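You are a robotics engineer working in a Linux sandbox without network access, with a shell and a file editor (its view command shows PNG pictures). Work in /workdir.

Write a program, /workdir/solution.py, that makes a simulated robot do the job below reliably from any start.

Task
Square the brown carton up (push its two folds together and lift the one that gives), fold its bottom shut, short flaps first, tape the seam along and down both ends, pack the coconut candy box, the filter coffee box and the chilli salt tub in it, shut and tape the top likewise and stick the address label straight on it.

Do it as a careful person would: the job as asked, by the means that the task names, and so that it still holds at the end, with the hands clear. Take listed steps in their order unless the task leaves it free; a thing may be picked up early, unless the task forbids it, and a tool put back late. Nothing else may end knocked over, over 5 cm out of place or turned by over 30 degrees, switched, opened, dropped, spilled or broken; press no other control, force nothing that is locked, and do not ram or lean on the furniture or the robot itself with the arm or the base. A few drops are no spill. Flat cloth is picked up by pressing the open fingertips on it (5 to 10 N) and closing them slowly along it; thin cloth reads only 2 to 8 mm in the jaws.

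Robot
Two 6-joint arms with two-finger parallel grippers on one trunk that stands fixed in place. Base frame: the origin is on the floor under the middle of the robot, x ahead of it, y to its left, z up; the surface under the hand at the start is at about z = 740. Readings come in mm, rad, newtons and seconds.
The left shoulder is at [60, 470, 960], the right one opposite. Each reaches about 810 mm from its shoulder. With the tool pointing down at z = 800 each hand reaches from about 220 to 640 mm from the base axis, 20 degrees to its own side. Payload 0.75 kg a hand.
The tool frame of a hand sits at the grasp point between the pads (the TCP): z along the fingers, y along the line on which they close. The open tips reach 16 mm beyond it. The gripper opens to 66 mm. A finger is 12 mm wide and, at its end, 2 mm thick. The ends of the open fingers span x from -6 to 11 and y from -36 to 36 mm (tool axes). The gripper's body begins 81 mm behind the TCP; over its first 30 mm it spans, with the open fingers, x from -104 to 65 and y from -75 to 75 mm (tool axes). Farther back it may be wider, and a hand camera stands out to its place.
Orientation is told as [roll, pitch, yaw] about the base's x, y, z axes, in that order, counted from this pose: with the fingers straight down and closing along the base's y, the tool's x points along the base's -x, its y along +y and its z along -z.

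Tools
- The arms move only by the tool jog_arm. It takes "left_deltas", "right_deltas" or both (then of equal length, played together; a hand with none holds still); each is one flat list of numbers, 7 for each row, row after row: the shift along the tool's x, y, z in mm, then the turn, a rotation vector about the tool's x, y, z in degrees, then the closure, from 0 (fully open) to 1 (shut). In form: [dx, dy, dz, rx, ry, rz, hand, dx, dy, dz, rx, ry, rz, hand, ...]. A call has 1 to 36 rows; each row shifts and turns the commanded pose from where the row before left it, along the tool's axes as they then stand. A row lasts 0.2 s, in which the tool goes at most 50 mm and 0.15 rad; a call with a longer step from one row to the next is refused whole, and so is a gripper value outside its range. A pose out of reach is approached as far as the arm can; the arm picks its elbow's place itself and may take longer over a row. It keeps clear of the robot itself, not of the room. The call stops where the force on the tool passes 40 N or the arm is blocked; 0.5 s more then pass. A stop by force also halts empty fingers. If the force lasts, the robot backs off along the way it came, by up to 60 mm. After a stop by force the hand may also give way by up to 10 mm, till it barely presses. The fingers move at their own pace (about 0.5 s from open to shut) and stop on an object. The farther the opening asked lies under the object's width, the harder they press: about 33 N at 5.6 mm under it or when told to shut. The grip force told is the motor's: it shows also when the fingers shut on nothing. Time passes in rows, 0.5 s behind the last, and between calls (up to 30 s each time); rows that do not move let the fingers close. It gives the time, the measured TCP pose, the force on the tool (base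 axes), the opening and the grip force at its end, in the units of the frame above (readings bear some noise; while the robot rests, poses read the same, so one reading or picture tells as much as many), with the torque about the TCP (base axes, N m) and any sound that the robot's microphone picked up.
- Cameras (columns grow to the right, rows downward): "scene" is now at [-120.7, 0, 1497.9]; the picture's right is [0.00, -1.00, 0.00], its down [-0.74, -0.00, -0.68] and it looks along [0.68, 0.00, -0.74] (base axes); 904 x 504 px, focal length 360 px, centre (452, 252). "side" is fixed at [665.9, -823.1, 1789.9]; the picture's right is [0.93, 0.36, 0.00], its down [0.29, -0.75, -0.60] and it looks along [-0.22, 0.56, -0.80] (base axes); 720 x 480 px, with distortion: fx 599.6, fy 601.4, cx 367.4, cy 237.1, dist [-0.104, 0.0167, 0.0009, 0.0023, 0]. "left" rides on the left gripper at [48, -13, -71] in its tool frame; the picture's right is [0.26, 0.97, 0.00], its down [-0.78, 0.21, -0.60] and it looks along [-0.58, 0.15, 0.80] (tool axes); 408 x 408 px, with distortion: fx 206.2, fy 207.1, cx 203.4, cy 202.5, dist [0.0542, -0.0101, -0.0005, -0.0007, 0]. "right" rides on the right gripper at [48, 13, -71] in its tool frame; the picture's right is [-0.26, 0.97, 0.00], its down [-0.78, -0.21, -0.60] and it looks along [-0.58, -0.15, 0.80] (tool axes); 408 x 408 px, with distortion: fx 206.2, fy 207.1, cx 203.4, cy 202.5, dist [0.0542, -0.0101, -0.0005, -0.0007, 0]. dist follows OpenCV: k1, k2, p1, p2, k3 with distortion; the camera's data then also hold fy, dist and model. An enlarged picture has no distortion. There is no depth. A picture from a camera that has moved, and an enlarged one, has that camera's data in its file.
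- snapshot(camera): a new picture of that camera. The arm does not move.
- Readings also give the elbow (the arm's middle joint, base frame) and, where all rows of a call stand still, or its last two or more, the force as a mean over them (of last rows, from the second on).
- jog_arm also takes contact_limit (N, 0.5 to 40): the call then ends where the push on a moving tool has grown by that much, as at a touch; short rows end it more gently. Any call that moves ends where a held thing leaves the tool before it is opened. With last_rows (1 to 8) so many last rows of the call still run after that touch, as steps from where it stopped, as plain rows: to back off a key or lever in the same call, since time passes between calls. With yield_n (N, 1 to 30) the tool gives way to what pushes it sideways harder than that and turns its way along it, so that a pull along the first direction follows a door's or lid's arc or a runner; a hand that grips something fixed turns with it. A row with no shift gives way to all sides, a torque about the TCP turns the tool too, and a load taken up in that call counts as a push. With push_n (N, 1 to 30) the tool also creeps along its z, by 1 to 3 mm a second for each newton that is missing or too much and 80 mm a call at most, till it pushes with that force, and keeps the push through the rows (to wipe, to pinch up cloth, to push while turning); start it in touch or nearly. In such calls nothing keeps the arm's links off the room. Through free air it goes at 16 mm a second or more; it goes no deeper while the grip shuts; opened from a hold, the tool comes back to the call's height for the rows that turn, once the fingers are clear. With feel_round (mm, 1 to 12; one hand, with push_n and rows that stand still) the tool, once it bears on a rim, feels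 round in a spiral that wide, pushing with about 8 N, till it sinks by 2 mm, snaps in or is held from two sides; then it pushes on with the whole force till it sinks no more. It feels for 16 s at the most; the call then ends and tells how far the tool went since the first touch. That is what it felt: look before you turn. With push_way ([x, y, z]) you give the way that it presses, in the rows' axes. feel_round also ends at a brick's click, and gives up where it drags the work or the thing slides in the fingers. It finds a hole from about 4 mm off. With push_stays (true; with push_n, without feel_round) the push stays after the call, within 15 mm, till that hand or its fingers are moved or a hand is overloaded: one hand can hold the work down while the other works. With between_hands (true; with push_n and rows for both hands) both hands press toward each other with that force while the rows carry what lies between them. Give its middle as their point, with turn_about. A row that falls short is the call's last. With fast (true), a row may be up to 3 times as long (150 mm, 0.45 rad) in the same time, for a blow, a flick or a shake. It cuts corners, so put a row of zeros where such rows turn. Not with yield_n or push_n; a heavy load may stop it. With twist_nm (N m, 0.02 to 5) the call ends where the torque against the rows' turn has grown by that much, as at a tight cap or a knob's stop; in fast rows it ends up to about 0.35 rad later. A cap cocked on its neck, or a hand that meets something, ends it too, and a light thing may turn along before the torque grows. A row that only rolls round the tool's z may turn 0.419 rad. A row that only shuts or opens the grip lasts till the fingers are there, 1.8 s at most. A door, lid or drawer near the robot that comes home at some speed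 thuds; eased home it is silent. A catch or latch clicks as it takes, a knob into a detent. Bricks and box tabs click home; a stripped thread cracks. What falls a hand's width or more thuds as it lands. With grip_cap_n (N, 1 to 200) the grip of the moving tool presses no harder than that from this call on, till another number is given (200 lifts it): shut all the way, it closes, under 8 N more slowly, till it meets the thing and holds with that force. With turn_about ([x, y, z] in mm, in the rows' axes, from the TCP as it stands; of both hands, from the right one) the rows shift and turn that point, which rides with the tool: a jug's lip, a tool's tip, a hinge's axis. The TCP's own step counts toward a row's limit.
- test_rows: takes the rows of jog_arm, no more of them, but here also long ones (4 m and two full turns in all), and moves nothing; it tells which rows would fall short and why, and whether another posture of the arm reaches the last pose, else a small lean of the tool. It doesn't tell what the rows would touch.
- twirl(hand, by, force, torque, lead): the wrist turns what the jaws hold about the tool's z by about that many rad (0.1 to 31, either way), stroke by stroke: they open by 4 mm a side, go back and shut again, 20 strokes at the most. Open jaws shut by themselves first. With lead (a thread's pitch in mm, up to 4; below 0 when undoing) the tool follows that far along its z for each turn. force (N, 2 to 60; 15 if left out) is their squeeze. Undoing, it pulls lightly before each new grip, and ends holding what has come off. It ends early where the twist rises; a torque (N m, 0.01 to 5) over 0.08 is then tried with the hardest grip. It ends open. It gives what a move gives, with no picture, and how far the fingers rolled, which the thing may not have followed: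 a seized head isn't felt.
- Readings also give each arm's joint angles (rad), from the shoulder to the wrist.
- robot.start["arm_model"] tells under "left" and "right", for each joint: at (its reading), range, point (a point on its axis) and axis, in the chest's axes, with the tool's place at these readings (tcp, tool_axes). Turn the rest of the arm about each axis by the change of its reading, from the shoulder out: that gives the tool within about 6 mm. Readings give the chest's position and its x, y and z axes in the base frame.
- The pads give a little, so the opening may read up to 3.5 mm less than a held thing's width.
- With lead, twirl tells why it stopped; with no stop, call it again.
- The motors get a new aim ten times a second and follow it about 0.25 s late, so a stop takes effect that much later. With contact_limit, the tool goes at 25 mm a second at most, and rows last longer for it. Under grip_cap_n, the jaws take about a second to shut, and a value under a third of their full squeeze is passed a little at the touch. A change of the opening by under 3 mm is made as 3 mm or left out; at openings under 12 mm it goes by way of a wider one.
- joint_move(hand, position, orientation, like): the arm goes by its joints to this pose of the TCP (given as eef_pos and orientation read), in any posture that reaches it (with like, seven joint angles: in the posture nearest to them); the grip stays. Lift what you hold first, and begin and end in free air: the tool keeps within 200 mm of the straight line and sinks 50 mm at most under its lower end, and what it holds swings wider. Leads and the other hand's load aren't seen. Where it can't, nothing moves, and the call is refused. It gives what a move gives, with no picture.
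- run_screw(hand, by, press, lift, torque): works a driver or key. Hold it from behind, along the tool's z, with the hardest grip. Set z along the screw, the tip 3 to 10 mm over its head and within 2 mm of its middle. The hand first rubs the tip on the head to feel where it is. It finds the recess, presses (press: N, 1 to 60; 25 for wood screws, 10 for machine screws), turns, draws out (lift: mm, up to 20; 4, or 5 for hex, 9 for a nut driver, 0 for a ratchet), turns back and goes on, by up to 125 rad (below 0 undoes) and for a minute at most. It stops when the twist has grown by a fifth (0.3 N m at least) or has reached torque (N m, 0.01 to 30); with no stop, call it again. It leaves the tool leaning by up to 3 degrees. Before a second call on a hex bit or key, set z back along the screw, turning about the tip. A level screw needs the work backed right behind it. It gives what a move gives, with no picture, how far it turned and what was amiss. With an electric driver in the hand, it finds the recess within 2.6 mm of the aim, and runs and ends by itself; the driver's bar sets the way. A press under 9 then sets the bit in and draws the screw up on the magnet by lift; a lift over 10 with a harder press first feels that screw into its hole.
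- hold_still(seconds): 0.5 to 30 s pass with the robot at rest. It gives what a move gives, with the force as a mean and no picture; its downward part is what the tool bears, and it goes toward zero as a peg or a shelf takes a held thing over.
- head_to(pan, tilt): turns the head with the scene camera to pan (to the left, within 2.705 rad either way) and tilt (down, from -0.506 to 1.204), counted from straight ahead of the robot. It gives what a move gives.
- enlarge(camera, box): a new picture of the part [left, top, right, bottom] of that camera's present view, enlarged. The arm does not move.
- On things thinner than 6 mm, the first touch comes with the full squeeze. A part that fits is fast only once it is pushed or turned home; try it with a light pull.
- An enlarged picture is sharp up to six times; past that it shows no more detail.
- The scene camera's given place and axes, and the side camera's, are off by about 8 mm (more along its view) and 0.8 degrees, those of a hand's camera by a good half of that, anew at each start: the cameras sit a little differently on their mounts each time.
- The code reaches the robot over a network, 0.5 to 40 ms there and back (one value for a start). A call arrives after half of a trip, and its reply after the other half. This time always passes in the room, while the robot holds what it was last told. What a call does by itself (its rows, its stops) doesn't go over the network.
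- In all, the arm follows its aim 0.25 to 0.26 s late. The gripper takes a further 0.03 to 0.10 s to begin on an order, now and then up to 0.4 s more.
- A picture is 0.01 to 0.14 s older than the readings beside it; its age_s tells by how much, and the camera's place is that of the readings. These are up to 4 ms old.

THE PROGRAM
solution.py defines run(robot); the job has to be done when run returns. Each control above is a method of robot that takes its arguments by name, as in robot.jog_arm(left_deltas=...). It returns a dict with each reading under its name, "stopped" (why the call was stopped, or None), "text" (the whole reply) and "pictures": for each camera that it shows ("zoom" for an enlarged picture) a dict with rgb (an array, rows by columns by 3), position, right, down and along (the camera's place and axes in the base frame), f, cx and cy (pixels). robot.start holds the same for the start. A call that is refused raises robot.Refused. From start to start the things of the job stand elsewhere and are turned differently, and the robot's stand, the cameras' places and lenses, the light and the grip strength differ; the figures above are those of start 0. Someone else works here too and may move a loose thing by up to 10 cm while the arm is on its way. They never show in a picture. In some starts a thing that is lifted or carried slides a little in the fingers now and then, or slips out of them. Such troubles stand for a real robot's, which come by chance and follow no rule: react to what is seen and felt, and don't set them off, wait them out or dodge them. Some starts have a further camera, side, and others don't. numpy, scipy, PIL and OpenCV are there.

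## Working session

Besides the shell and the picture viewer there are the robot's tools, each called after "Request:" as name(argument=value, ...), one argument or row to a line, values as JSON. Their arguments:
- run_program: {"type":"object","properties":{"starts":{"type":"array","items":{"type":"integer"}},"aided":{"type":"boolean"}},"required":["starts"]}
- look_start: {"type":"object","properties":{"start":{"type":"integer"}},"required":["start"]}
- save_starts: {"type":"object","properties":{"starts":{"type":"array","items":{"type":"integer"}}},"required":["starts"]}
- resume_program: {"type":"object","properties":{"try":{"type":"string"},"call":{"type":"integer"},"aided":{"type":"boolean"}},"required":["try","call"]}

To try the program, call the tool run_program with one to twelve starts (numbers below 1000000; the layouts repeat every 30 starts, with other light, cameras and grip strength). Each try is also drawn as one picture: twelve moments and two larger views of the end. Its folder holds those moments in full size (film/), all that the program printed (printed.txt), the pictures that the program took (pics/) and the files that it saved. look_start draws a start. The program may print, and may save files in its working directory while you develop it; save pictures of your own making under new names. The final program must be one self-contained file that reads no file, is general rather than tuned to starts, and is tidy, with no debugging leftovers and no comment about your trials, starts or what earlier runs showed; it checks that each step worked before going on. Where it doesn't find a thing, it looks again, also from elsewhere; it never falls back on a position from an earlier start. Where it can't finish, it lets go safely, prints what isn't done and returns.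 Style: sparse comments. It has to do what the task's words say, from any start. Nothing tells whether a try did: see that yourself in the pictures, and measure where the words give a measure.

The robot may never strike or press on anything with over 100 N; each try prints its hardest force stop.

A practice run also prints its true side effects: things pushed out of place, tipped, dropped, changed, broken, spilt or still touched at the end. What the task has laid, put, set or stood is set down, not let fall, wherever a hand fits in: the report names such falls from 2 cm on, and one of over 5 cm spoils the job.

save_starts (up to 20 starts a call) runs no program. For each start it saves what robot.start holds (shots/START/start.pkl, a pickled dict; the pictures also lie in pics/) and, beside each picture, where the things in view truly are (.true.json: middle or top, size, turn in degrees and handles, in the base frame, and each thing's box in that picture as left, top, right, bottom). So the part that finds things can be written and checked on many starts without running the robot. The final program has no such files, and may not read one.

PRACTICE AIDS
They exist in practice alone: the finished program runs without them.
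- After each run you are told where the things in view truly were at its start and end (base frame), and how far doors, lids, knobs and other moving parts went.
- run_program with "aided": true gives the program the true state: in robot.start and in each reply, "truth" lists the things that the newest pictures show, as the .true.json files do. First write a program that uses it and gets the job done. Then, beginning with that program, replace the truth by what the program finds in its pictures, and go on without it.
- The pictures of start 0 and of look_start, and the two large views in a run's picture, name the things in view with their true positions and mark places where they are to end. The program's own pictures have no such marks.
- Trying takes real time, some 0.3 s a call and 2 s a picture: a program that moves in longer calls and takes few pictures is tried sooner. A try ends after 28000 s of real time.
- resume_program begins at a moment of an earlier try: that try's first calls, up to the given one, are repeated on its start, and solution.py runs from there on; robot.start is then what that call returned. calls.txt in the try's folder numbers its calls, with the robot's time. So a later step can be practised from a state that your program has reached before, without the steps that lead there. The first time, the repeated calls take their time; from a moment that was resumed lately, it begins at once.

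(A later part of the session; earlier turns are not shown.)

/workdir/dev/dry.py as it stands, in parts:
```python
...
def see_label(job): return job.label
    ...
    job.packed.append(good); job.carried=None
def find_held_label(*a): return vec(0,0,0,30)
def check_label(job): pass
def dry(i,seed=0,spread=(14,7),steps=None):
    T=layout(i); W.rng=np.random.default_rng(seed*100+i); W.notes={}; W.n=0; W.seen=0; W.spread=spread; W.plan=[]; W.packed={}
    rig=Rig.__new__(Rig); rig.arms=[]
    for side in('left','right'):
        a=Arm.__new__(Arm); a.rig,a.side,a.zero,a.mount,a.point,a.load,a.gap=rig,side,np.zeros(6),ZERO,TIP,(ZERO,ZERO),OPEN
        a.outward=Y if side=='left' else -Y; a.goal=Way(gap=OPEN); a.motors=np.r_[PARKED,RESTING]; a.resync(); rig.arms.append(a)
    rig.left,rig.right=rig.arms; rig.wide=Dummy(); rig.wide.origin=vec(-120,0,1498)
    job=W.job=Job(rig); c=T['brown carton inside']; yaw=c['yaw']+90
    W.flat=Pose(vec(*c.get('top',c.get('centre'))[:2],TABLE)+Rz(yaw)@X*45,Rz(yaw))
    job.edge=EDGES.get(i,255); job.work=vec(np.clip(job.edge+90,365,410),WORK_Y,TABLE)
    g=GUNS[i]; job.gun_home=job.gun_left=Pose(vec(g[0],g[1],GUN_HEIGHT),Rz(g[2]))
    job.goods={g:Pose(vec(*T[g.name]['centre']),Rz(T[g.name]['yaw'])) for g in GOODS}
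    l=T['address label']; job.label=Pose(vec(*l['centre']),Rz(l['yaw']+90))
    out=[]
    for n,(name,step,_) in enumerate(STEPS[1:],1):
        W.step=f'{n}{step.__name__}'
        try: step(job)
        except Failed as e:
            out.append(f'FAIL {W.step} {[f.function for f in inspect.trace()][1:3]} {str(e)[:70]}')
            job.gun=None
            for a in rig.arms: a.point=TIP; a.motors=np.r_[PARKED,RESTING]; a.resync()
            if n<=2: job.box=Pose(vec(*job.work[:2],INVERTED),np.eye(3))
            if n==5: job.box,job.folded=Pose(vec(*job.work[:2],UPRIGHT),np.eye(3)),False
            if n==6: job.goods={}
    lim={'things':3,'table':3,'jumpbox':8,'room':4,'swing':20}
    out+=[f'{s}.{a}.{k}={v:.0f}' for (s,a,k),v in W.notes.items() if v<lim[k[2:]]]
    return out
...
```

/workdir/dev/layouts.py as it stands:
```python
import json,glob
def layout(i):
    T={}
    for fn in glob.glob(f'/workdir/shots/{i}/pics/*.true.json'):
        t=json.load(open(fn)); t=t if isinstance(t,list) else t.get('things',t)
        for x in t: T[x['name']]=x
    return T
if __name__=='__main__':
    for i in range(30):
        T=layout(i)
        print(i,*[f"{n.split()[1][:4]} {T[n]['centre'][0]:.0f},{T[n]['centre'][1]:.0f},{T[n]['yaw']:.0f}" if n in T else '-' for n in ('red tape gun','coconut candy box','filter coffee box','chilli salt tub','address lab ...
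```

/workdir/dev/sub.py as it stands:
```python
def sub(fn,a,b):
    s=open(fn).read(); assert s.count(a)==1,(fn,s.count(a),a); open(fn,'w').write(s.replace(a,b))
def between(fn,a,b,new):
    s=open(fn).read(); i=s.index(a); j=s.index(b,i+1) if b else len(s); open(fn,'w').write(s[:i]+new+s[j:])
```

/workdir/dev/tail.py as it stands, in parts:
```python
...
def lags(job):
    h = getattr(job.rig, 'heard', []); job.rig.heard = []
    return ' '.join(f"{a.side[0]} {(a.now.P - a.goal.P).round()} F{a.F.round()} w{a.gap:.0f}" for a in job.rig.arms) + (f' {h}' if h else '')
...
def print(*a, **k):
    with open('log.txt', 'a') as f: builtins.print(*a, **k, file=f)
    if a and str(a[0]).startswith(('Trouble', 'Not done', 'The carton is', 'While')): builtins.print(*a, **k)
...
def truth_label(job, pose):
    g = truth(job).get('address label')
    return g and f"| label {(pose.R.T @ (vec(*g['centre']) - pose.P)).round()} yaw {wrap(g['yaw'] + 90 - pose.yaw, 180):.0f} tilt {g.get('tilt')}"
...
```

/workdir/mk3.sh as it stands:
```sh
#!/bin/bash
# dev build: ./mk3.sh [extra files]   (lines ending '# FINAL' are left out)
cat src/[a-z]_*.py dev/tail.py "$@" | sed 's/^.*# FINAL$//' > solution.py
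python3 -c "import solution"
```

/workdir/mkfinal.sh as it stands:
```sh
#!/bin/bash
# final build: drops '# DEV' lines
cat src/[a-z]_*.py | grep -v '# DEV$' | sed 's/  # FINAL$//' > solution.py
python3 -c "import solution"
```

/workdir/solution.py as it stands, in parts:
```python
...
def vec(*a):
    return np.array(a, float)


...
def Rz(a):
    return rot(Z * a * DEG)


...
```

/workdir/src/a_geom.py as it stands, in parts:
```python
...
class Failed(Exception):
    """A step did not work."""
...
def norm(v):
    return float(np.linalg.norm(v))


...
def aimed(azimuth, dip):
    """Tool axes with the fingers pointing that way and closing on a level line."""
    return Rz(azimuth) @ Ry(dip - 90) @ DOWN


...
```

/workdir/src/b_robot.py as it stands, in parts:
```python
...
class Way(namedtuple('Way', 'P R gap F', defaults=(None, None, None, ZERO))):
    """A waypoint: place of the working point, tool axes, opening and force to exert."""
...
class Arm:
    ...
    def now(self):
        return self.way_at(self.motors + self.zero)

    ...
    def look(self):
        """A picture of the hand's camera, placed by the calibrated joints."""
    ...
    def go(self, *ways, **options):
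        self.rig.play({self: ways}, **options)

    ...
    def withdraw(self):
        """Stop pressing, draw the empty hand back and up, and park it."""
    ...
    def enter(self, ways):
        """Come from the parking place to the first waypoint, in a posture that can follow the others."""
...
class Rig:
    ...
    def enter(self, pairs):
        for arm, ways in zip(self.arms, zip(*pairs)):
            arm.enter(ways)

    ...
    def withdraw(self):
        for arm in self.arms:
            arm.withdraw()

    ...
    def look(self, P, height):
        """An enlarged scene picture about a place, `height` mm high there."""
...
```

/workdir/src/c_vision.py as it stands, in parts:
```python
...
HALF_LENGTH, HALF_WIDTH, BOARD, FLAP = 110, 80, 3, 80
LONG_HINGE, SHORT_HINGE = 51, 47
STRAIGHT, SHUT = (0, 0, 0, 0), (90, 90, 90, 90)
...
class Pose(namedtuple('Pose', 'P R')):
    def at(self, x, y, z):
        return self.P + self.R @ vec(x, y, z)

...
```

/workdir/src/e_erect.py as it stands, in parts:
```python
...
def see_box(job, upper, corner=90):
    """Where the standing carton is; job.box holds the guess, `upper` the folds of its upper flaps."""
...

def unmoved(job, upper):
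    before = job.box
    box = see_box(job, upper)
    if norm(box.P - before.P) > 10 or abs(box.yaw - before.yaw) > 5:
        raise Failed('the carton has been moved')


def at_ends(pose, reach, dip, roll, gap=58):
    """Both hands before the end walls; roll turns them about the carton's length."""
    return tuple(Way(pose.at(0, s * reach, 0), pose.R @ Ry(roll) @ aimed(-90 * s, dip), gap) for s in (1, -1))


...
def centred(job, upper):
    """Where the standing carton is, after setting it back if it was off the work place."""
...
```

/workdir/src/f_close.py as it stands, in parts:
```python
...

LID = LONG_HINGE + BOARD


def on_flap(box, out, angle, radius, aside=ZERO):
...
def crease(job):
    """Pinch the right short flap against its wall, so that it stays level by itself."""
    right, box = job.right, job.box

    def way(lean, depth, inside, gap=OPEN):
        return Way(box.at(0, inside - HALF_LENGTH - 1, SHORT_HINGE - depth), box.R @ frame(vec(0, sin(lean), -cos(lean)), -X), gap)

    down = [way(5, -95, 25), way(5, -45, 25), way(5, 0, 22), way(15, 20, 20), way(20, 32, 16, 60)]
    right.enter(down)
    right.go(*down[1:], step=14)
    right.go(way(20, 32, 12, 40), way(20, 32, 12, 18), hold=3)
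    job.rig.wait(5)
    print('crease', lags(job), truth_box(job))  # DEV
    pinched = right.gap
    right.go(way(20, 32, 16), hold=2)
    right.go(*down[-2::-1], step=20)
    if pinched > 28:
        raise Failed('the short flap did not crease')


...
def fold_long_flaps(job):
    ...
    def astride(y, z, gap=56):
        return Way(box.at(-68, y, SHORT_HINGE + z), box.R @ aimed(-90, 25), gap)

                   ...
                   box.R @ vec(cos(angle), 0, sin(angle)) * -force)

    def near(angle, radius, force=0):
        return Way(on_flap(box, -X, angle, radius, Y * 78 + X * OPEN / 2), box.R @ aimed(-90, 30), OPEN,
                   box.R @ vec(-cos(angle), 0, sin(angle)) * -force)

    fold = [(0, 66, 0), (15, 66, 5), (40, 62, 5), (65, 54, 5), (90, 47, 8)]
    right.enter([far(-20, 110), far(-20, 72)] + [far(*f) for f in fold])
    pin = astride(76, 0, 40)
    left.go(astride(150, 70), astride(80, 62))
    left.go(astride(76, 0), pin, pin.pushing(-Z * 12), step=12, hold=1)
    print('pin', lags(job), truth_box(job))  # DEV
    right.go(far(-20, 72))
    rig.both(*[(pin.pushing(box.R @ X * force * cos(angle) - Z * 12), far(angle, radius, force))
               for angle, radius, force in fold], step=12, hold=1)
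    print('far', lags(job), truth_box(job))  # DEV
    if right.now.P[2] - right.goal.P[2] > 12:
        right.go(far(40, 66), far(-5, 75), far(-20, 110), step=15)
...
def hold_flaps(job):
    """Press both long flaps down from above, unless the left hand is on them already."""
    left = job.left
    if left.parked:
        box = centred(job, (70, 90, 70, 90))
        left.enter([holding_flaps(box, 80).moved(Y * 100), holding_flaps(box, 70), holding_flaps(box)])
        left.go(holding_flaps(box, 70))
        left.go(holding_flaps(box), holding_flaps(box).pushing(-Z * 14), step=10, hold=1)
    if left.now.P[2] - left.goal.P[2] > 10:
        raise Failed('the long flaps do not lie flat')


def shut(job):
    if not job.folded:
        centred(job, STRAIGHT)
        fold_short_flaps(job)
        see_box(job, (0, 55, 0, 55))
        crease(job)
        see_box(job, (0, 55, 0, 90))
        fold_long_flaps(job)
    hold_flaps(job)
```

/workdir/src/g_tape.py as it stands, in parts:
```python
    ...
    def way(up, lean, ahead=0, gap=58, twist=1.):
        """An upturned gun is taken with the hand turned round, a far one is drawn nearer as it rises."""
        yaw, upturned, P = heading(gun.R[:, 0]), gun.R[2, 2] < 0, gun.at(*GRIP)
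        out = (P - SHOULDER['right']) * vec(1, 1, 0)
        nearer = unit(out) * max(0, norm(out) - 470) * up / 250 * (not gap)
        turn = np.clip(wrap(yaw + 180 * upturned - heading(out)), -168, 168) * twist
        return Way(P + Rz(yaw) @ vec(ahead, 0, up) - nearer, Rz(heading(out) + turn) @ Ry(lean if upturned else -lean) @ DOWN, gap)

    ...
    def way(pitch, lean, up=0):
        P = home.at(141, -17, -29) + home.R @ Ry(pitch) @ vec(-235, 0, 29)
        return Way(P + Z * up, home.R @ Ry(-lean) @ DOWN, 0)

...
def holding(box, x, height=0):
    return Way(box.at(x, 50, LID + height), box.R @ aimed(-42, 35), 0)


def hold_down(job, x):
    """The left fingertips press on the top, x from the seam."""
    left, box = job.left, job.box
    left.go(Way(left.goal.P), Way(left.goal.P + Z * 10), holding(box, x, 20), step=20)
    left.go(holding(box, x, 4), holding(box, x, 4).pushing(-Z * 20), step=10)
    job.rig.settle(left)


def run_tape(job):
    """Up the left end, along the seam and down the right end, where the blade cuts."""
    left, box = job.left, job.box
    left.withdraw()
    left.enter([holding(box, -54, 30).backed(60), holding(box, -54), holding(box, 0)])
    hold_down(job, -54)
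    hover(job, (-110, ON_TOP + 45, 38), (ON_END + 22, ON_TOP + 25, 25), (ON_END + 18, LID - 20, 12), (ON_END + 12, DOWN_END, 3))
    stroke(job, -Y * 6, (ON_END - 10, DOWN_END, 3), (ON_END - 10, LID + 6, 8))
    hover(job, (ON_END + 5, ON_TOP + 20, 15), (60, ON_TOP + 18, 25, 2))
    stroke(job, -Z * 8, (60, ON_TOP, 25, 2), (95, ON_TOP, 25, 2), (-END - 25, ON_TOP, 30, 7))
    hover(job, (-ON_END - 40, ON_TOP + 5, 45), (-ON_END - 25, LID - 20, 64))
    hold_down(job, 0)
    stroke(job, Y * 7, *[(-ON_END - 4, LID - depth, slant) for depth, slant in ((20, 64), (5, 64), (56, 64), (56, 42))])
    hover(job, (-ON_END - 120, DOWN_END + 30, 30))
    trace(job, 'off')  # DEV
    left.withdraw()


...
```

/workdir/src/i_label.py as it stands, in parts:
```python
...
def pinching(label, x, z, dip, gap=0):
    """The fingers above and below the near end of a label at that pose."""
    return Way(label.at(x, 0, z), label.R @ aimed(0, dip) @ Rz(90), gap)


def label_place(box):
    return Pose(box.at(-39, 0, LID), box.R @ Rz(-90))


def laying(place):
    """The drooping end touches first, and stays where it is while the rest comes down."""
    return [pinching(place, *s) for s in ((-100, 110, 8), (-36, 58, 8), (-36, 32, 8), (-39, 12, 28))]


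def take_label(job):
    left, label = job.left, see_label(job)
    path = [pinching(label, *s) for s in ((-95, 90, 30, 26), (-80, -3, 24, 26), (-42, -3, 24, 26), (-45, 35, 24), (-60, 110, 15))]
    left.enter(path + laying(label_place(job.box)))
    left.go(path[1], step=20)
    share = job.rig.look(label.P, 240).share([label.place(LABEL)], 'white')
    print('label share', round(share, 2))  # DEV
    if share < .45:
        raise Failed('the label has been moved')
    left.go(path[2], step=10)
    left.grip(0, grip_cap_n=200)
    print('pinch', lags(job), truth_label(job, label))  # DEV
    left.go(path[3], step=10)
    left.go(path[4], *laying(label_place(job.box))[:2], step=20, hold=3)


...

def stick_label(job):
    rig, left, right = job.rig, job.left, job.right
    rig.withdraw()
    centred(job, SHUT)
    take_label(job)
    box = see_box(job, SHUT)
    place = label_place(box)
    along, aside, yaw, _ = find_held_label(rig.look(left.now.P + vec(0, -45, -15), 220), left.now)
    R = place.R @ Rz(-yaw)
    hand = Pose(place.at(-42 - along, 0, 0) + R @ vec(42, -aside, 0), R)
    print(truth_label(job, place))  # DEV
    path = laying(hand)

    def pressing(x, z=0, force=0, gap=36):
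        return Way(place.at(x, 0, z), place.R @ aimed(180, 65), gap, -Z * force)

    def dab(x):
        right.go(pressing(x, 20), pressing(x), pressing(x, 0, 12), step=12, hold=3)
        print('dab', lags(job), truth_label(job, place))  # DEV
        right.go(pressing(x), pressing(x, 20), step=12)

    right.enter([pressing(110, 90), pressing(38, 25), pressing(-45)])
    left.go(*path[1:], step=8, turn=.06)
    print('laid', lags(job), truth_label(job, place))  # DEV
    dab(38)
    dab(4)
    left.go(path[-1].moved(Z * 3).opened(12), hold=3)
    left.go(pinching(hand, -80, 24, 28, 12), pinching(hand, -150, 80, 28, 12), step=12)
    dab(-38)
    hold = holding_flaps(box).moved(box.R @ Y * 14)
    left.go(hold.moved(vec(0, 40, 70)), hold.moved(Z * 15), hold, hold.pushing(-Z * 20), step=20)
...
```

```bash
cd /workdir && cat > /tmp/ed2.py <<'EOF'
import sys; sys.path.insert(0,'dev')
from sub import *
between('src/e_erect.py', "def unmoved(job, upper):", "def at_ends(", '''def unmoved(job, upper):
    before = job.box
    box = see_box(job, upper)
    print('unmoved', (box.P - before.P).round(1), round(box.yaw - before.yaw, 1))  # DEV
    if norm(box.P - before.P) > 12 or abs(box.yaw - before.yaw) > 6:
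        raise Failed('the carton has been moved')
    job.box = before


''')
sub('src/f_close.py', """    right.enter(down)
    right.go(*down[1:], step=14)""", """    see_box(job, (0, 55, 0, 55))
    down = [way(5, -95, 25), way(5, -45, 25), way(5, 0, 22), way(15, 20, 20), way(20, 32, 16, 60)]
    right.enter(down)
    unmoved(job, (0, 55, 0, 55))
    right.go(*down[1:], step=14)""") if 0 else 0
sub('src/f_close.py', """    right.enter(down)
""", """    right.enter(down)
    unmoved(job, SHORT_DOWN)
""")
sub('src/f_close.py', """    pin = astride(76, 0, 40)
""", """    unmoved(job, CREASED)
    pin = astride(76, 0, 40)
""")
sub('src/f_close.py', "see_box(job, (0, 55, 0, 55))", "see_box(job, SHORT_DOWN)")
sub('src/f_close.py', "see_box(job, (0, 55, 0, 90))", "see_box(job, CREASED)")
sub('src/f_close.py', "LID = LONG_HINGE + BOARD\n", "LID = LONG_HINGE + BOARD\nSHORT_DOWN, CREASED, LONG_DOWN = (0, 55, 0, 55), (0, 55, 0, 90), (70, 90, 70, 90)\n")
sub('src/f_close.py', "centred(job, (70, 90, 70, 90))", "centred(job, LONG_DOWN)")
sub('src/g_tape.py', """holding(box, 0)])
    hold_down(job, -54)""", """holding(box, 0)])
    unmoved(job, SHUT)
    hold_down(job, -54)""")
between('src/i_label.py', "def take_label(job):", "    path = [pinching(label", '''def take_label(job, label):
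    left = job.left
''')
sub('src/i_label.py', '''def find_held_label(''', '''def fetch_label(job):
    """Bring the label over the carton, from its feeder unless the fingers are shut on it already."""
    left, pinched = job.left, not job.left.goal.gap
    box = see_box(job, SHUT) if pinched else centred(job, SHUT)
    try:
        label = see_label(job)
    except Failed:
        if not pinched:
            raise
        left.enter(laying(label_place(box)))
    else:
        take_label(job, label)
    left.go(*laying(label_place(box))[:2], step=20, hold=3)


def find_held_label(''')
sub('src/i_label.py', "    left.go(path[4], *laying(label_place(job.box))[:2], step=20, hold=3)\n", "    left.go(path[4], step=20)\n")
between('src/i_label.py', "def stick_label(job):", "    left.go(*path[1:], step=8, turn=.06)", '''def stick_label(job):
    rig, left, right = job.rig, job.left, job.right

    def pressing(x, z=0, force=0, gap=36):
        place = label_place(job.box)
        return Way(place.at(x, 0, z), place.R @ aimed(180, 65), gap, -Z * force)

    def dab(x):
        right.go(pressing(x, 20), pressing(x), pressing(x, 0, 12), step=12, hold=3)
        print('dab', lags(job), truth_label(job, place))  # DEV
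        right.go(pressing(x), pressing(x, 20), step=12)

    rig.withdraw()
    fetch_label(job)
    right.enter([pressing(110, 90), pressing(38, 25), pressing(-45)])
    box = see_box(job, SHUT)
    place = label_place(box)
    along, aside, yaw, _ = find_held_label(rig.look(left.now.P + vec(0, -45, -15), 220), left.now)
    R = place.R @ Rz(-yaw)
    hand = Pose(place.at(-42 - along, 0, 0) + R @ vec(42, -aside, 0), R)
    print(truth_label(job, place))  # DEV
    path = laying(hand)
''')
EOF
python3 /tmp/ed2.py && sed -n 18,110p src/i_label.py && ./mk3.sh && sed -i 's/if n<=2: job.box/if n<=2: job.box/; s/if n==5: job.box/if n==6: job.box/; s/if n==6: job.goods/if n==7: job.goods/' dev/dry.py && python3 dev/dry.py 0 11 23 29
```

```text
def take_label(job, label):
    left = job.left
    path = [pinching(label, *s) for s in ((-95, 90, 30, 26), (-80, -3, 24, 26), (-42, -3, 24, 26), (-45, 35, 24), (-60, 110, 15))]
    left.enter(path + laying(label_place(job.box)))
    left.go(path[1], step=20)
    share = job.rig.look(label.P, 240).share([label.place(LABEL)], 'white')
    print('label share', round(share, 2))  # DEV
    if share < .45:
        raise Failed('the label has been moved')
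    left.go(path[2], step=10)
    left.grip(0, grip_cap_n=200)
    print('pinch', lags(job), truth_label(job, label))  # DEV
    left.go(path[3], step=10)
    left.go(path[4], step=20)


def fetch_label(job):
    """Bring the label over the carton, from its feeder unless the fingers are shut on it already."""
    left, pinched = job.left, not job.left.goal.gap
    box = see_box(job, SHUT) if pinched else centred(job, SHUT)
    try:
        label = see_label(job)
    except Failed:
        if not pinched:
            raise
        left.enter(laying(label_place(box)))
    else:
        take_label(job, label)
    left.go(*laying(label_place(box))[:2], step=20, hold=3)


def find_held_label(sight, way):
    """The pose that the label in the fingers would have if it lay level."""
    level = Pose(way.P, Rz(heading(way.R[:, 2])))

    def pose(along, aside, yaw):
        return Pose(level.at(0, aside, 0), level.R @ Rz(yaw)).at(42 + along, 0, 0), level.R @ Rz(yaw)

    def shape(along, aside, yaw, droop):
        P, R = pose(along, aside, yaw)
        start, parts = P - R @ vec(57, 0, -2), []
        for dip in (8, 8 + droop * .7, 8 + droop):
            parts.append(Pose(start, R @ Ry(dip)).place(cuboid((0, 38), (-38, 38), (0,))))
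            start = start + R @ Ry(dip) @ X * 38
        return parts

    x, quality = sight.fit([(shape, ['white'], ['card', 'table'])], [(0, 0, yaw, 30) for yaw in (-20, 0, 20)], (4, 4, 4, 8))
    print('held label', x.round(1), round(quality, 2))  # DEV
    if quality < .8:
        raise Failed('the label is not seen in the fingers')
    return x


def stick_label(job):
    rig, left, right = job.rig, job.left, job.right

    def pressing(x, z=0, force=0, gap=36):
        place = label_place(job.box)
        return Way(place.at(x, 0, z), place.R @ aimed(180, 65), gap, -Z * force)

    def dab(x):
        right.go(pressing(x, 20), pressing(x), pressing(x, 0, 12), step=12, hold=3)
        print('dab', lags(job), truth_label(job, place))  # DEV
        right.go(pressing(x), pressing(x, 20), step=12)

    rig.withdraw()
    fetch_label(job)
    right.enter([pressing(110, 90), pressing(38, 25), pressing(-45)])
    box = see_box(job, SHUT)
    place = label_place(box)
    along, aside, yaw, _ = find_held_label(rig.look(left.now.P + vec(0, -45, -15), 220), left.now)
    R = place.R @ Rz(-yaw)
    hand = Pose(place.at(-42 - along, 0, 0) + R @ vec(42, -aside, 0), R)
    print(truth_label(job, place))  # DEV
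    path = laying(hand)
    left.go(*path[1:], step=8, turn=.06)
    print('laid', lags(job), truth_label(job, place))  # DEV
    dab(38)
    dab(4)
    left.go(path[-1].moved(Z * 3).opened(12), hold=3)
    left.go(pinching(hand, -80, 24, 28, 12), pinching(hand, -150, 80, 28, 12), step=12)
    dab(-38)
    hold = holding_flaps(box).moved(box.R @ Y * 14)
    left.go(hold.moved(vec(0, 40, 70)), hold.moved(Z * 15), hold, hold.pushing(-Z * 20), step=20)
    for gap in (16, 56):
        right.go(pressing(-48, 15, 0, gap), pressing(-48, 0, 0, gap), pressing(-48, 0, 6, gap), pressing(48, 0, 6, gap),
                 pressing(48, 0, 0, gap), pressing(48, 20, 0, gap), step=12)
        print('wiped', lags(job), truth_label(job, place), truth_box(job)[:34])  # DEV
    rig.withdraw()
    check_label(job)

Traceback (most recent call last):
  File "/workdir/dev/dry.py", line 116, in <module>
    print(i,*dry(i),W.plan,sep=' | ',flush=True)
             ~~~^^^
  File "/workdir/dev/dry.py", line 103, in dry
    try: step(job)
         ~~~~^^^^^
  File "<string>", line 1140, in square_up
  File "<string>", line 1034, in make_room
  File "<string>", line 415, in enter
  File "<string>", line 345, in enter
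  File "<string>", line 275, in go
  File "/workdir/dev/dry.py", line 43, in play
    W.at=where(); return _play(rig,*a,**k)
                         ~~~~~^^^^^^^^^^^^
  File "<string>", line 393, in play
  File "<string>", line 289, in check_hold
AttributeError: 'Arm' object has no attribute 'held'
```

```bash
cd /workdir && sed -i "s/a.goal=Way(gap=OPEN); a.motors/a.goal=Way(gap=OPEN); a.held=None; a.motors/" dev/dry.py && python3 dev/dry.py 0 11 23 29 2>&1 | cut -c1-400; ./mkfinal.sh; wc solution.py; python3 -m pyflakes solution.py
```

```text
0 | 6turn_over.turn_over.r-things=-0 | ['lgreen', 'rgreen', 'lcard', 'rcard', 'lred', 'rred']
11 | 7pack.withdraw.r-room=0 | 7pack.withdraw/jump.r-room=0 | ['lgreen', 'rgreen', 'lcard', 'rcard', 'lred', 'rred']
23 | ['lgreen', 'rgreen', 'lcard', 'rcard', 'lred', 'rred']
29 | ['lgreen', 'rgreen', 'lcard', 'rcard', 'lred', 'rred']
 1979 10859 83805 solution.py
python3.13: No module named pyflakes
```

Request:
run_program(
  starts=[143,149,140,141,142,144,145,146,147,148,150,151],
  aided=false,
)

```text
start 143: the program ran to its end; ended at 902 s after 601 calls; force stops 0; side effects: none; picture: runs/092_start143/film.png
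truly, at the start (base frame, mm): brown carton middle [450.0, -70.0, 742.0], turned -90.0 degrees; coconut candy box middle [398.0, 339.0, 757.0], turned 107.0 degrees; brown carton inside top [405.0, -70.0, 823.0], turned -90.0 degrees; filter coffee box middle [340.0, 221.0, 760.0], turned 6.0 degrees; chilli salt tub middle [476.0, 118.0, 763.0], turned -91.0 degrees; address label middle [555.0, 210.0, 815.0], turned -90.0 degrees; brown carton left bottom flap middle [363.0, -40.0, 748.0], turned to 0.0 degrees (shut 90.0, open 0.0); brown carton front bottom flap middle [359.0, -70.0, 742.0], turned to 0.0 degrees (shut 90.0, open 0.0); brown carton left wall middle [450.0, -40.0, 748.0], turned to 2.0 degrees (shut 90.0, open 0.0); brown carton back bottom flap middle [359.0, -230.0, 751.0], turned to 0.0 degrees (shut 90.0, open 0.0); brown carton back wall middle [450.0, -230.0, 751.0], turned to 178.0 degrees (shut 90.0, open 0.0); brown carton left top flap middle [537.0, -40.0, 748.0], turned to 0.0 degrees (shut 90.0, open 0.0); brown carton right bottom flap middle [363.0, -260.0, 745.0], turned to -0.0 degrees (shut 90.0, open 0.0); brown carton front top flap middle [541.0, -70.0, 742.0], turned to 0.0 degrees (shut 90.0, open 0.0); label feeder middle [581.0, 210.0, 777.0], turned -90.0 degrees; brown carton right wall middle [450.0, -260.0, 745.0], turned to 2.0 degrees (shut 90.0, open 0.0)
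truly, at the end (base frame, mm): brown carton middle [454.0, -211.0, 792.0], turned -88.0 degrees; coconut candy box middle [386.0, -158.0, 764.0], turned 3.0 degrees; brown carton inside top [372.0, -214.0, 748.0], turned -88.0 degrees; filter coffee box middle [407.0, -217.0, 765.0], turned 2.0 degrees; chilli salt tub middle [324.0, -220.0, 768.0], turned 61.0 degrees; address label middle [333.0, -213.0, 845.0], turned -178.0 degrees; brown carton right top flap middle [376.0, -283.0, 838.0], turned to 91.1 degrees (shut 90.0, open 0.0); brown carton front top flap middle [413.0, -213.0, 843.0], turned to 90.3 degrees (shut 90.0, open 0.0); brown carton back top flap middle [331.0, -210.0, 843.0], turned to 90.3 degrees (shut 90.0, open 0.0); brown carton right wall middle [375.0, -323.0, 792.0], turned to 91.7 degrees (shut 90.0, open 0.0); brown carton left top flap middle [369.0, -140.0, 839.0], turned to 90.0 degrees (shut 90.0, open 0.0)
truly, parts that move: brown carton left bottom flap turns from 90 (shut) to 0 (open) degrees: 0 at the start, 0 to 105.8 on the way, 89.7 at the end; brown carton front bottom flap turns from 90 (shut) to 0 (open) degrees: 0 at the start, 0 to 90.3 on the way, 90 at the end; brown carton left wall turns from 90 (shut) to 0 (open) degrees: 2 at the start, 2 to 135 on the way, 91.7 at the end; brown carton back bottom flap turns from 90 (shut) to 0 (open) degrees: 0 at the start, 0 to 90.6 on the way, 90 at the end; brown carton back wall turns from 90 (shut) to 0 (open) degrees: 178 at the start, 45 to 178 on the way, 88.3 at the end; brown carton left top flap turns from 90 (shut) to 0 (open) degrees: 0 at the start, 0 to 105.8 on the way, 90 at the end; brown carton right bottom flap turns from 90 (shut) to 0 (open) degrees: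 -0 at the start, -0 to 155.6 on the way, 89.7 at the end; brown carton front top flap turns from 90 (shut) to 0 (open) degrees: 0 at the start, -0.5 to 90.3 on the way, 90.3 at the end
Trouble packing the goods: the coconut candy box has been moved.
Trouble packing the goods: the coconut candy box has slipped out of the fingers.
The carton is packed, taped and labelled.

start 149: the program ran to its end; ended at 860 s after 573 calls; force stops 0; side effects: none; picture: runs/092_start149/film.png
truly, at the start (base frame, mm): brown carton middle [387.0, -74.0, 742.0], turned -76.0 degrees; coconut candy box middle [374.0, 114.0, 757.0], turned 177.0 degrees; brown carton inside top [344.0, -85.0, 823.0], turned -76.0 degrees; filter coffee box middle [495.0, 301.0, 760.0], turned -157.0 degrees; chilli salt tub middle [333.0, 241.0, 763.0], turned -171.0 degrees; address label middle [539.0, 176.0, 815.0], turned -87.0 degrees; brown carton left bottom flap middle [295.0, -66.0, 748.0], turned to 0.0 degrees (shut 90.0, open 0.0); brown carton front bottom flap middle [298.0, -96.0, 742.0], turned to 0.0 degrees (shut 90.0, open 0.0); brown carton left wall middle [380.0, -45.0, 748.0], turned to 2.0 degrees (shut 90.0, open 0.0); brown carton back bottom flap middle [337.0, -252.0, 751.0], turned to 0.0 degrees (shut 90.0, open 0.0); brown carton back wall middle [425.0, -230.0, 751.0], turned to 178.0 degrees (shut 90.0, open 0.0); brown carton left top flap middle [465.0, -24.0, 748.0], turned to 0.0 degrees (shut 90.0, open 0.0); brown carton front top flap middle [476.0, -52.0, 742.0], turned to 0.0 degrees (shut 90.0, open 0.0); brown carton back top flap middle [514.0, -208.0, 751.0], turned to 0.0 degrees (shut 90.0, open 0.0); label feeder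 middle [565.0, 177.0, 777.0], turned -87.0 degrees
truly, at the end (base frame, mm): brown carton middle [448.0, -211.0, 792.0], turned -89.0 degrees; coconut candy box middle [386.0, -155.0, 764.0], turned 180.0 degrees; brown carton inside top [366.0, -213.0, 748.0], turned -89.0 degrees; filter coffee box middle [401.0, -215.0, 765.0], turned -180.0 degrees; chilli salt tub middle [318.0, -218.0, 768.0], turned 9.0 degrees; address label middle [327.0, -210.0, 845.0], turned -178.0 degrees; brown carton right top flap middle [369.0, -282.0, 839.0], turned to 90.0 degrees (shut 90.0, open 0.0); brown carton front top flap middle [407.0, -212.0, 843.0], turned to 90.2 degrees (shut 90.0, open 0.0); brown carton back top flap middle [325.0, -209.0, 843.0], turned to 90.3 degrees (shut 90.0, open 0.0); brown carton right wall middle [369.0, -322.0, 792.0], turned to 91.9 degrees (shut 90.0, open 0.0); brown carton left top flap middle [363.0, -139.0, 839.0], turned to 90.0 degrees (shut 90.0, open 0.0)
truly, parts that move: brown carton left bottom flap turns from 90 (shut) to 0 (open) degrees: 0 at the start, 0 to 105.2 on the way, 89.7 at the end; brown carton front bottom flap turns from 90 (shut) to 0 (open) degrees: 0 at the start, 0 to 90.4 on the way, 90 at the end; brown carton left wall turns from 90 (shut) to 0 (open) degrees: 2 at the start, 2 to 135 on the way, 91.9 at the end; brown carton back bottom flap turns from 90 (shut) to 0 (open) degrees: 0 at the start, 0 to 90.7 on the way, 90 at the end; brown carton back wall turns from 90 (shut) to 0 (open) degrees: 178 at the start, 45 to 178 on the way, 88.1 at the end; brown carton left top flap turns from 90 (shut) to 0 (open) degrees: 0 at the start, 0 to 105.1 on the way, 90 at the end; brown carton front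 top flap turns from 90 (shut) to 0 (open) degrees: 0 at the start, -0.3 to 90.3 on the way, 90.2 at the end; brown carton back top flap turns from 90 (shut) to 0 (open) degrees: 0 at the start, -0.3 to 90.3 on the way, 90.3 at the end
Trouble packing the goods: the chilli salt tub has been moved.
The carton is packed, taped and labelled.

start 140: the program ran to its end; ended at 945 s after 622 calls; force stops 0; side effects: none; picture: runs/092_start140/film.png
truly, at the start (base frame, mm): brown carton middle [354.0, -7.0, 742.0], turned -80.0 degrees; coconut candy box middle [364.0, 169.0, 757.0], turned 8.0 degrees; brown carton inside top [311.0, -15.0, 823.0], turned -80.0 degrees; filter coffee box middle [436.0, 292.0, 760.0], turned 129.0 degrees; chilli salt tub middle [524.0, 111.0, 763.0], turned 138.0 degrees; address label middle [643.0, 206.0, 815.0], turned -98.0 degrees; brown carton left top flap middle [435.0, 38.0, 748.0], turned to 0.0 degrees (shut 90.0, open 0.0); brown carton left bottom flap middle [263.0, 7.0, 748.0], turned to 0.0 degrees (shut 90.0, open 0.0); brown carton front bottom flap middle [265.0, -23.0, 742.0], turned to 0.0 degrees (shut 90.0, open 0.0); brown carton left wall middle [349.0, 23.0, 748.0], turned to 2.0 degrees (shut 90.0, open 0.0); label feeder middle [669.0, 202.0, 777.0], turned -98.0 degrees; brown carton back bottom flap middle [293.0, -181.0, 751.0], turned to 0.0 degrees (shut 90.0, open 0.0); brown carton front top flap middle [444.0, 9.0, 742.0], turned to 0.0 degrees (shut 90.0, open 0.0); brown carton back wall middle [383.0, -164.0, 751.0], turned to 178.0 degrees (shut 90.0, open 0.0); brown carton right bottom flap middle [302.0, -210.0, 745.0], turned to -0.0 degrees (shut 90.0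, open 0.0); brown carton right wall middle [388.0, -194.0, 745.0], turned to 2.0 degrees (shut 90.0, open 0.0)
truly, at the end (base frame, mm): brown carton middle [444.0, -213.0, 792.0], turned -91.0 degrees; coconut candy box middle [378.0, -157.0, 764.0], turned -2.0 degrees; brown carton inside top [362.0, -211.0, 748.0], turned -91.0 degrees; filter coffee box middle [394.0, -220.0, 765.0], turned -2.0 degrees; chilli salt tub middle [311.0, -217.0, 768.0], turned -12.0 degrees; address label middle [324.0, -212.0, 845.0], turned 179.0 degrees; brown carton right top flap middle [361.0, -282.0, 839.0], turned to 90.3 degrees (shut 90.0, open 0.0); brown carton front top flap middle [403.0, -212.0, 843.0], turned to 89.9 degrees (shut 90.0, open 0.0); brown carton back top flap middle [321.0, -209.0, 843.0], turned to 90.3 degrees (shut 90.0, open 0.0); brown carton right wall middle [359.0, -323.0, 792.0], turned to 90.3 degrees (shut 90.0, open 0.0)
truly, parts that move: brown carton left top flap turns from 90 (shut) to 0 (open) degrees: 0 at the start, 0 to 105.5 on the way, 90 at the end; brown carton left bottom flap turns from 90 (shut) to 0 (open) degrees: 0 at the start, 0 to 107.1 on the way, 89.7 at the end; brown carton front bottom flap turns from 90 (shut) to 0 (open) degrees: 0 at the start, 0 to 90.3 on the way, 90 at the end; brown carton left wall turns from 90 (shut) to 0 (open) degrees: 2 at the start, 2 to 135 on the way, 90.3 at the end; brown carton back bottom flap turns from 90 (shut) to 0 (open) degrees: 0 at the start, 0 to 90.4 on the way, 90 at the end; brown carton front top flap turns from 90 (shut) to 0 (open) degrees: 0 at the start, -0.5 to 90.3 on the way, 89.9 at the end; brown carton back wall turns from 90 (shut) to 0 (open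) degrees: 178 at the start, 45 to 178 on the way, 89.7 at the end; brown carton right bottom flap turns from 90 (shut) to 0 (open) degrees: -0 at the start, -0 to 153.5 on the way, 89.7 at the end
Trouble taping the bottom: the right arm cannot reach [375. -94. 931.].
The carton is packed, taped and labelled.

start 141: the program ran to its end; ended at 836 s after 538 calls; force stops 0; side effects: none; picture: runs/092_start141/film.png
truly, at the start (base frame, mm): brown carton middle [450.0, -120.0, 742.0], turned -90.0 degrees; coconut candy box middle [370.0, 60.0, 757.0], turned 0.0 degrees; brown carton inside top [405.0, -120.0, 823.0], turned -90.0 degrees; filter coffee box middle [360.0, 145.0, 760.0], turned 0.0 degrees; chilli salt tub middle [314.0, 313.0, 763.0], turned 159.0 degrees; address label middle [555.0, 160.0, 815.0], turned -90.0 degrees; brown carton left bottom flap middle [363.0, -90.0, 748.0], turned to 0.0 degrees (shut 90.0, open 0.0); brown carton front bottom flap middle [359.0, -120.0, 742.0], turned to 0.0 degrees (shut 90.0, open 0.0); brown carton left wall middle [450.0, -90.0, 748.0], turned to 2.0 degrees (shut 90.0, open 0.0); brown carton back bottom flap middle [359.0, -280.0, 751.0], turned to 0.0 degrees (shut 90.0, open 0.0); brown carton left top flap middle [537.0, -90.0, 748.0], turned to 0.0 degrees (shut 90.0, open 0.0); brown carton back wall middle [450.0, -280.0, 751.0], turned to 178.0 degrees (shut 90.0, open 0.0); brown carton front top flap middle [541.0, -120.0, 742.0], turned to 0.0 degrees (shut 90.0, open 0.0); label feeder middle [581.0, 160.0, 777.0], turned -90.0 degrees; brown carton back top flap middle [541.0, -280.0, 751.0], turned to 0.0 degrees (shut 90.0, open 0.0)
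truly, at the end (base frame, mm): brown carton middle [451.0, -210.0, 792.0], turned -89.0 degrees; coconut candy box middle [386.0, -151.0, 764.0], turned 3.0 degrees; brown carton inside top [369.0, -211.0, 748.0], turned -89.0 degrees; filter coffee box middle [404.0, -216.0, 765.0], turned 1.0 degrees; chilli salt tub middle [320.0, -220.0, 768.0], turned -19.0 degrees; address label middle [331.0, -209.0, 845.0], turned -179.0 degrees; brown carton right top flap middle [370.0, -281.0, 838.0], turned to 91.3 degrees (shut 90.0, open 0.0); brown carton front top flap middle [411.0, -211.0, 843.0], turned to 90.3 degrees (shut 90.0, open 0.0); brown carton back top flap middle [328.0, -210.0, 843.0], turned to 90.3 degrees (shut 90.0, open 0.0); brown carton right wall middle [370.0, -322.0, 792.0], turned to 90.5 degrees (shut 90.0, open 0.0); brown carton left top flap middle [368.0, -139.0, 839.0], turned to 90.0 degrees (shut 90.0, open 0.0)
truly, parts that move: brown carton left bottom flap turns from 90 (shut) to 0 (open) degrees: 0 at the start, 0 to 106 on the way, 89.7 at the end; brown carton front bottom flap turns from 90 (shut) to 0 (open) degrees: 0 at the start, 0 to 90.3 on the way, 90 at the end; brown carton left wall turns from 90 (shut) to 0 (open) degrees: 2 at the start, 2 to 135 on the way, 90.5 at the end; brown carton back bottom flap turns from 90 (shut) to 0 (open) degrees: 0 at the start, 0 to 90.5 on the way, 90 at the end; brown carton left top flap turns from 90 (shut) to 0 (open) degrees: 0 at the start, 0 to 106 on the way, 90 at the end; brown carton back wall turns from 90 (shut) to 0 (open) degrees: 178 at the start, 45 to 178 on the way, 89.5 at the end; brown carton front top flap turns from 90 (shut) to 0 (open) degrees: 0 at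 the start, -2.2 to 90.4 on the way, 90.3 at the end; brown carton back top flap turns from 90 (shut) to 0 (open) degrees: 0 at the start, 0 to 90.3 on the way, 90.3 at the end
The carton is packed, taped and labelled.

start 142: the program ran to its end; ended at 842 s after 548 calls; force stops 0; side effects: none; picture: runs/092_start142/film.png
truly, at the start (base frame, mm): brown carton middle [450.0, -120.0, 742.0], turned -90.0 degrees; coconut candy box middle [384.0, 58.0, 757.0], turned 0.0 degrees; brown carton inside top [405.0, -120.0, 823.0], turned -90.0 degrees; filter coffee box middle [560.0, 37.0, 760.0], turned 5.0 degrees; chilli salt tub middle [381.0, 291.0, 763.0], turned -164.0 degrees; address label middle [555.0, 160.0, 815.0], turned -90.0 degrees; brown carton left bottom flap middle [363.0, -90.0, 748.0], turned to 0.0 degrees (shut 90.0, open 0.0); brown carton front bottom flap middle [359.0, -120.0, 742.0], turned to 0.0 degrees (shut 90.0, open 0.0); brown carton left wall middle [450.0, -90.0, 748.0], turned to 2.0 degrees (shut 90.0, open 0.0); brown carton back bottom flap middle [359.0, -280.0, 751.0], turned to 0.0 degrees (shut 90.0, open 0.0); brown carton right bottom flap middle [363.0, -310.0, 745.0], turned to -0.0 degrees (shut 90.0, open 0.0); brown carton back wall middle [450.0, -280.0, 751.0], turned to 178.0 degrees (shut 90.0, open 0.0); brown carton left top flap middle [537.0, -90.0, 748.0], turned to 0.0 degrees (shut 90.0, open 0.0); brown carton front top flap middle [541.0, -120.0, 742.0], turned to 0.0 degrees (shut 90.0, open 0.0); brown carton right wall middle [450.0, -310.0, 745.0], turned to 2.0 degrees (shut 90.0, open 0.0); label feeder middle [581.0, 160.0, 777.0], turned -90.0 degrees
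truly, at the end (base frame, mm): brown carton middle [445.0, -218.0, 792.0], turned -90.0 degrees; coconut candy box middle [376.0, -163.0, 764.0], turned 0.0 degrees; brown carton inside top [363.0, -218.0, 748.0], turned -90.0 degrees; filter coffee box middle [397.0, -224.0, 765.0], turned 0.0 degrees; chilli salt tub middle [310.0, -223.0, 768.0], turned -16.0 degrees; address label middle [326.0, -218.0, 845.0], turned -179.0 degrees; brown carton right top flap middle [364.0, -288.0, 839.0], turned to 90.8 degrees (shut 90.0, open 0.0); brown carton front top flap middle [405.0, -218.0, 843.0], turned to 90.3 degrees (shut 90.0, open 0.0); brown carton back top flap middle [322.0, -216.0, 843.0], turned to 90.3 degrees (shut 90.0, open 0.0); brown carton right wall middle [363.0, -329.0, 792.0], turned to 90.8 degrees (shut 90.0, open 0.0); brown carton left top flap middle [363.0, -146.0, 839.0], turned to 90.0 degrees (shut 90.0, open 0.0)
truly, parts that move: brown carton left bottom flap turns from 90 (shut) to 0 (open) degrees: 0 at the start, 0 to 106.7 on the way, 89.7 at the end; brown carton front bottom flap turns from 90 (shut) to 0 (open) degrees: 0 at the start, 0 to 90.3 on the way, 90 at the end; brown carton left wall turns from 90 (shut) to 0 (open) degrees: 2 at the start, 2 to 135 on the way, 90.8 at the end; brown carton back bottom flap turns from 90 (shut) to 0 (open) degrees: 0 at the start, 0 to 90.8 on the way, 90 at the end; brown carton right bottom flap turns from 90 (shut) to 0 (open) degrees: -0 at the start, -0 to 159.5 on the way, 89.7 at the end; brown carton back wall turns from 90 (shut) to 0 (open) degrees: 178 at the start, 45 to 178 on the way, 89.2 at the end; brown carton left top flap turns from 90 (shut) to 0 (open) degrees: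 0 at the start, 0 to 106.1 on the way, 90 at the end; brown carton front top flap turns from 90 (shut) to 0 (open) degrees: 0 at the start, -1.1 to 90.4 on the way, 90.3 at the end
Trouble packing the goods: the chilli salt tub has been moved.
The carton is packed, taped and labelled.

start 144: the program ran to its end; ended at 891 s after 592 calls; force stops 0; side effects: none; picture: runs/092_start144/film.png
truly, at the start (base frame, mm): brown carton middle [436.0, -91.0, 742.0], turned -89.0 degrees; coconut candy box middle [429.0, 98.0, 757.0], turned 16.0 degrees; brown carton inside top [391.0, -92.0, 823.0], turned -89.0 degrees; filter coffee box middle [434.0, 245.0, 760.0], turned -141.0 degrees; chilli salt tub middle [316.0, 316.0, 763.0], turned 62.0 degrees; address label middle [587.0, 222.0, 815.0], turned -111.0 degrees; brown carton left bottom flap middle [348.0, -63.0, 748.0], turned to 0.0 degrees (shut 90.0, open 0.0); brown carton front bottom flap middle [344.0, -93.0, 742.0], turned to 0.0 degrees (shut 90.0, open 0.0); brown carton left wall middle [435.0, -61.0, 748.0], turned to 2.0 degrees (shut 90.0, open 0.0); brown carton back bottom flap middle [347.0, -253.0, 751.0], turned to 0.0 degrees (shut 90.0, open 0.0); label feeder middle [611.0, 213.0, 777.0], turned -111.0 degrees; brown carton right bottom flap middle [352.0, -283.0, 745.0], turned to -0.0 degrees (shut 90.0, open 0.0); brown carton back wall middle [438.0, -251.0, 751.0], turned to 178.0 degrees (shut 90.0, open 0.0); brown carton left top flap middle [523.0, -60.0, 748.0], turned to 0.0 degrees (shut 90.0, open 0.0); brown carton right wall middle [439.0, -282.0, 745.0], turned to 2.0 degrees (shut 90.0, open 0.0); brown carton front top flap middle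 [527.0, -90.0, 742.0], turned to 0.0 degrees (shut 90.0, open 0.0)
truly, at the end (base frame, mm): brown carton middle [439.0, -216.0, 792.0], turned -89.0 degrees; coconut candy box middle [371.0, -163.0, 764.0], turned 1.0 degrees; brown carton inside top [357.0, -218.0, 748.0], turned -89.0 degrees; filter coffee box middle [392.0, -223.0, 765.0], turned -179.0 degrees; chilli salt tub middle [304.0, -224.0, 768.0], turned -116.0 degrees; address label middle [317.0, -215.0, 845.0], turned -178.0 degrees; brown carton right top flap middle [360.0, -287.0, 839.0], turned to 90.1 degrees (shut 90.0, open 0.0); brown carton front top flap middle [398.0, -217.0, 843.0], turned to 90.2 degrees (shut 90.0, open 0.0); brown carton back top flap middle [316.0, -215.0, 843.0], turned to 90.3 degrees (shut 90.0, open 0.0); brown carton right wall middle [360.0, -328.0, 792.0], turned to 91.6 degrees (shut 90.0, open 0.0); brown carton left top flap middle [354.0, -145.0, 839.0], turned to 90.0 degrees (shut 90.0, open 0.0)
truly, parts that move: brown carton left bottom flap turns from 90 (shut) to 0 (open) degrees: 0 at the start, 0 to 105.3 on the way, 89.7 at the end; brown carton front bottom flap turns from 90 (shut) to 0 (open) degrees: 0 at the start, 0 to 90.3 on the way, 90 at the end; brown carton left wall turns from 90 (shut) to 0 (open) degrees: 2 at the start, 2 to 135 on the way, 91.6 at the end; brown carton back bottom flap turns from 90 (shut) to 0 (open) degrees: 0 at the start, 0 to 90.4 on the way, 90 at the end; brown carton right bottom flap turns from 90 (shut) to 0 (open) degrees: -0 at the start, -0 to 153.8 on the way, 89.7 at the end; brown carton back wall turns from 90 (shut) to 0 (open) degrees: 178 at the start, 45 to 178 on the way, 88.4 at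 the end; brown carton left top flap turns from 90 (shut) to 0 (open) degrees: 0 at the start, 0 to 105.5 on the way, 90 at the end; brown carton right wall turns from 90 (shut) to 0 (open) degrees: 2 at the start, 2 to 135 on the way, 91.6 at the end
The carton is packed, taped and labelled.

start 145: the program ran to its end; ended at 984 s after 629 calls; force stops 0; side effects: none; picture: runs/092_start145/film.png
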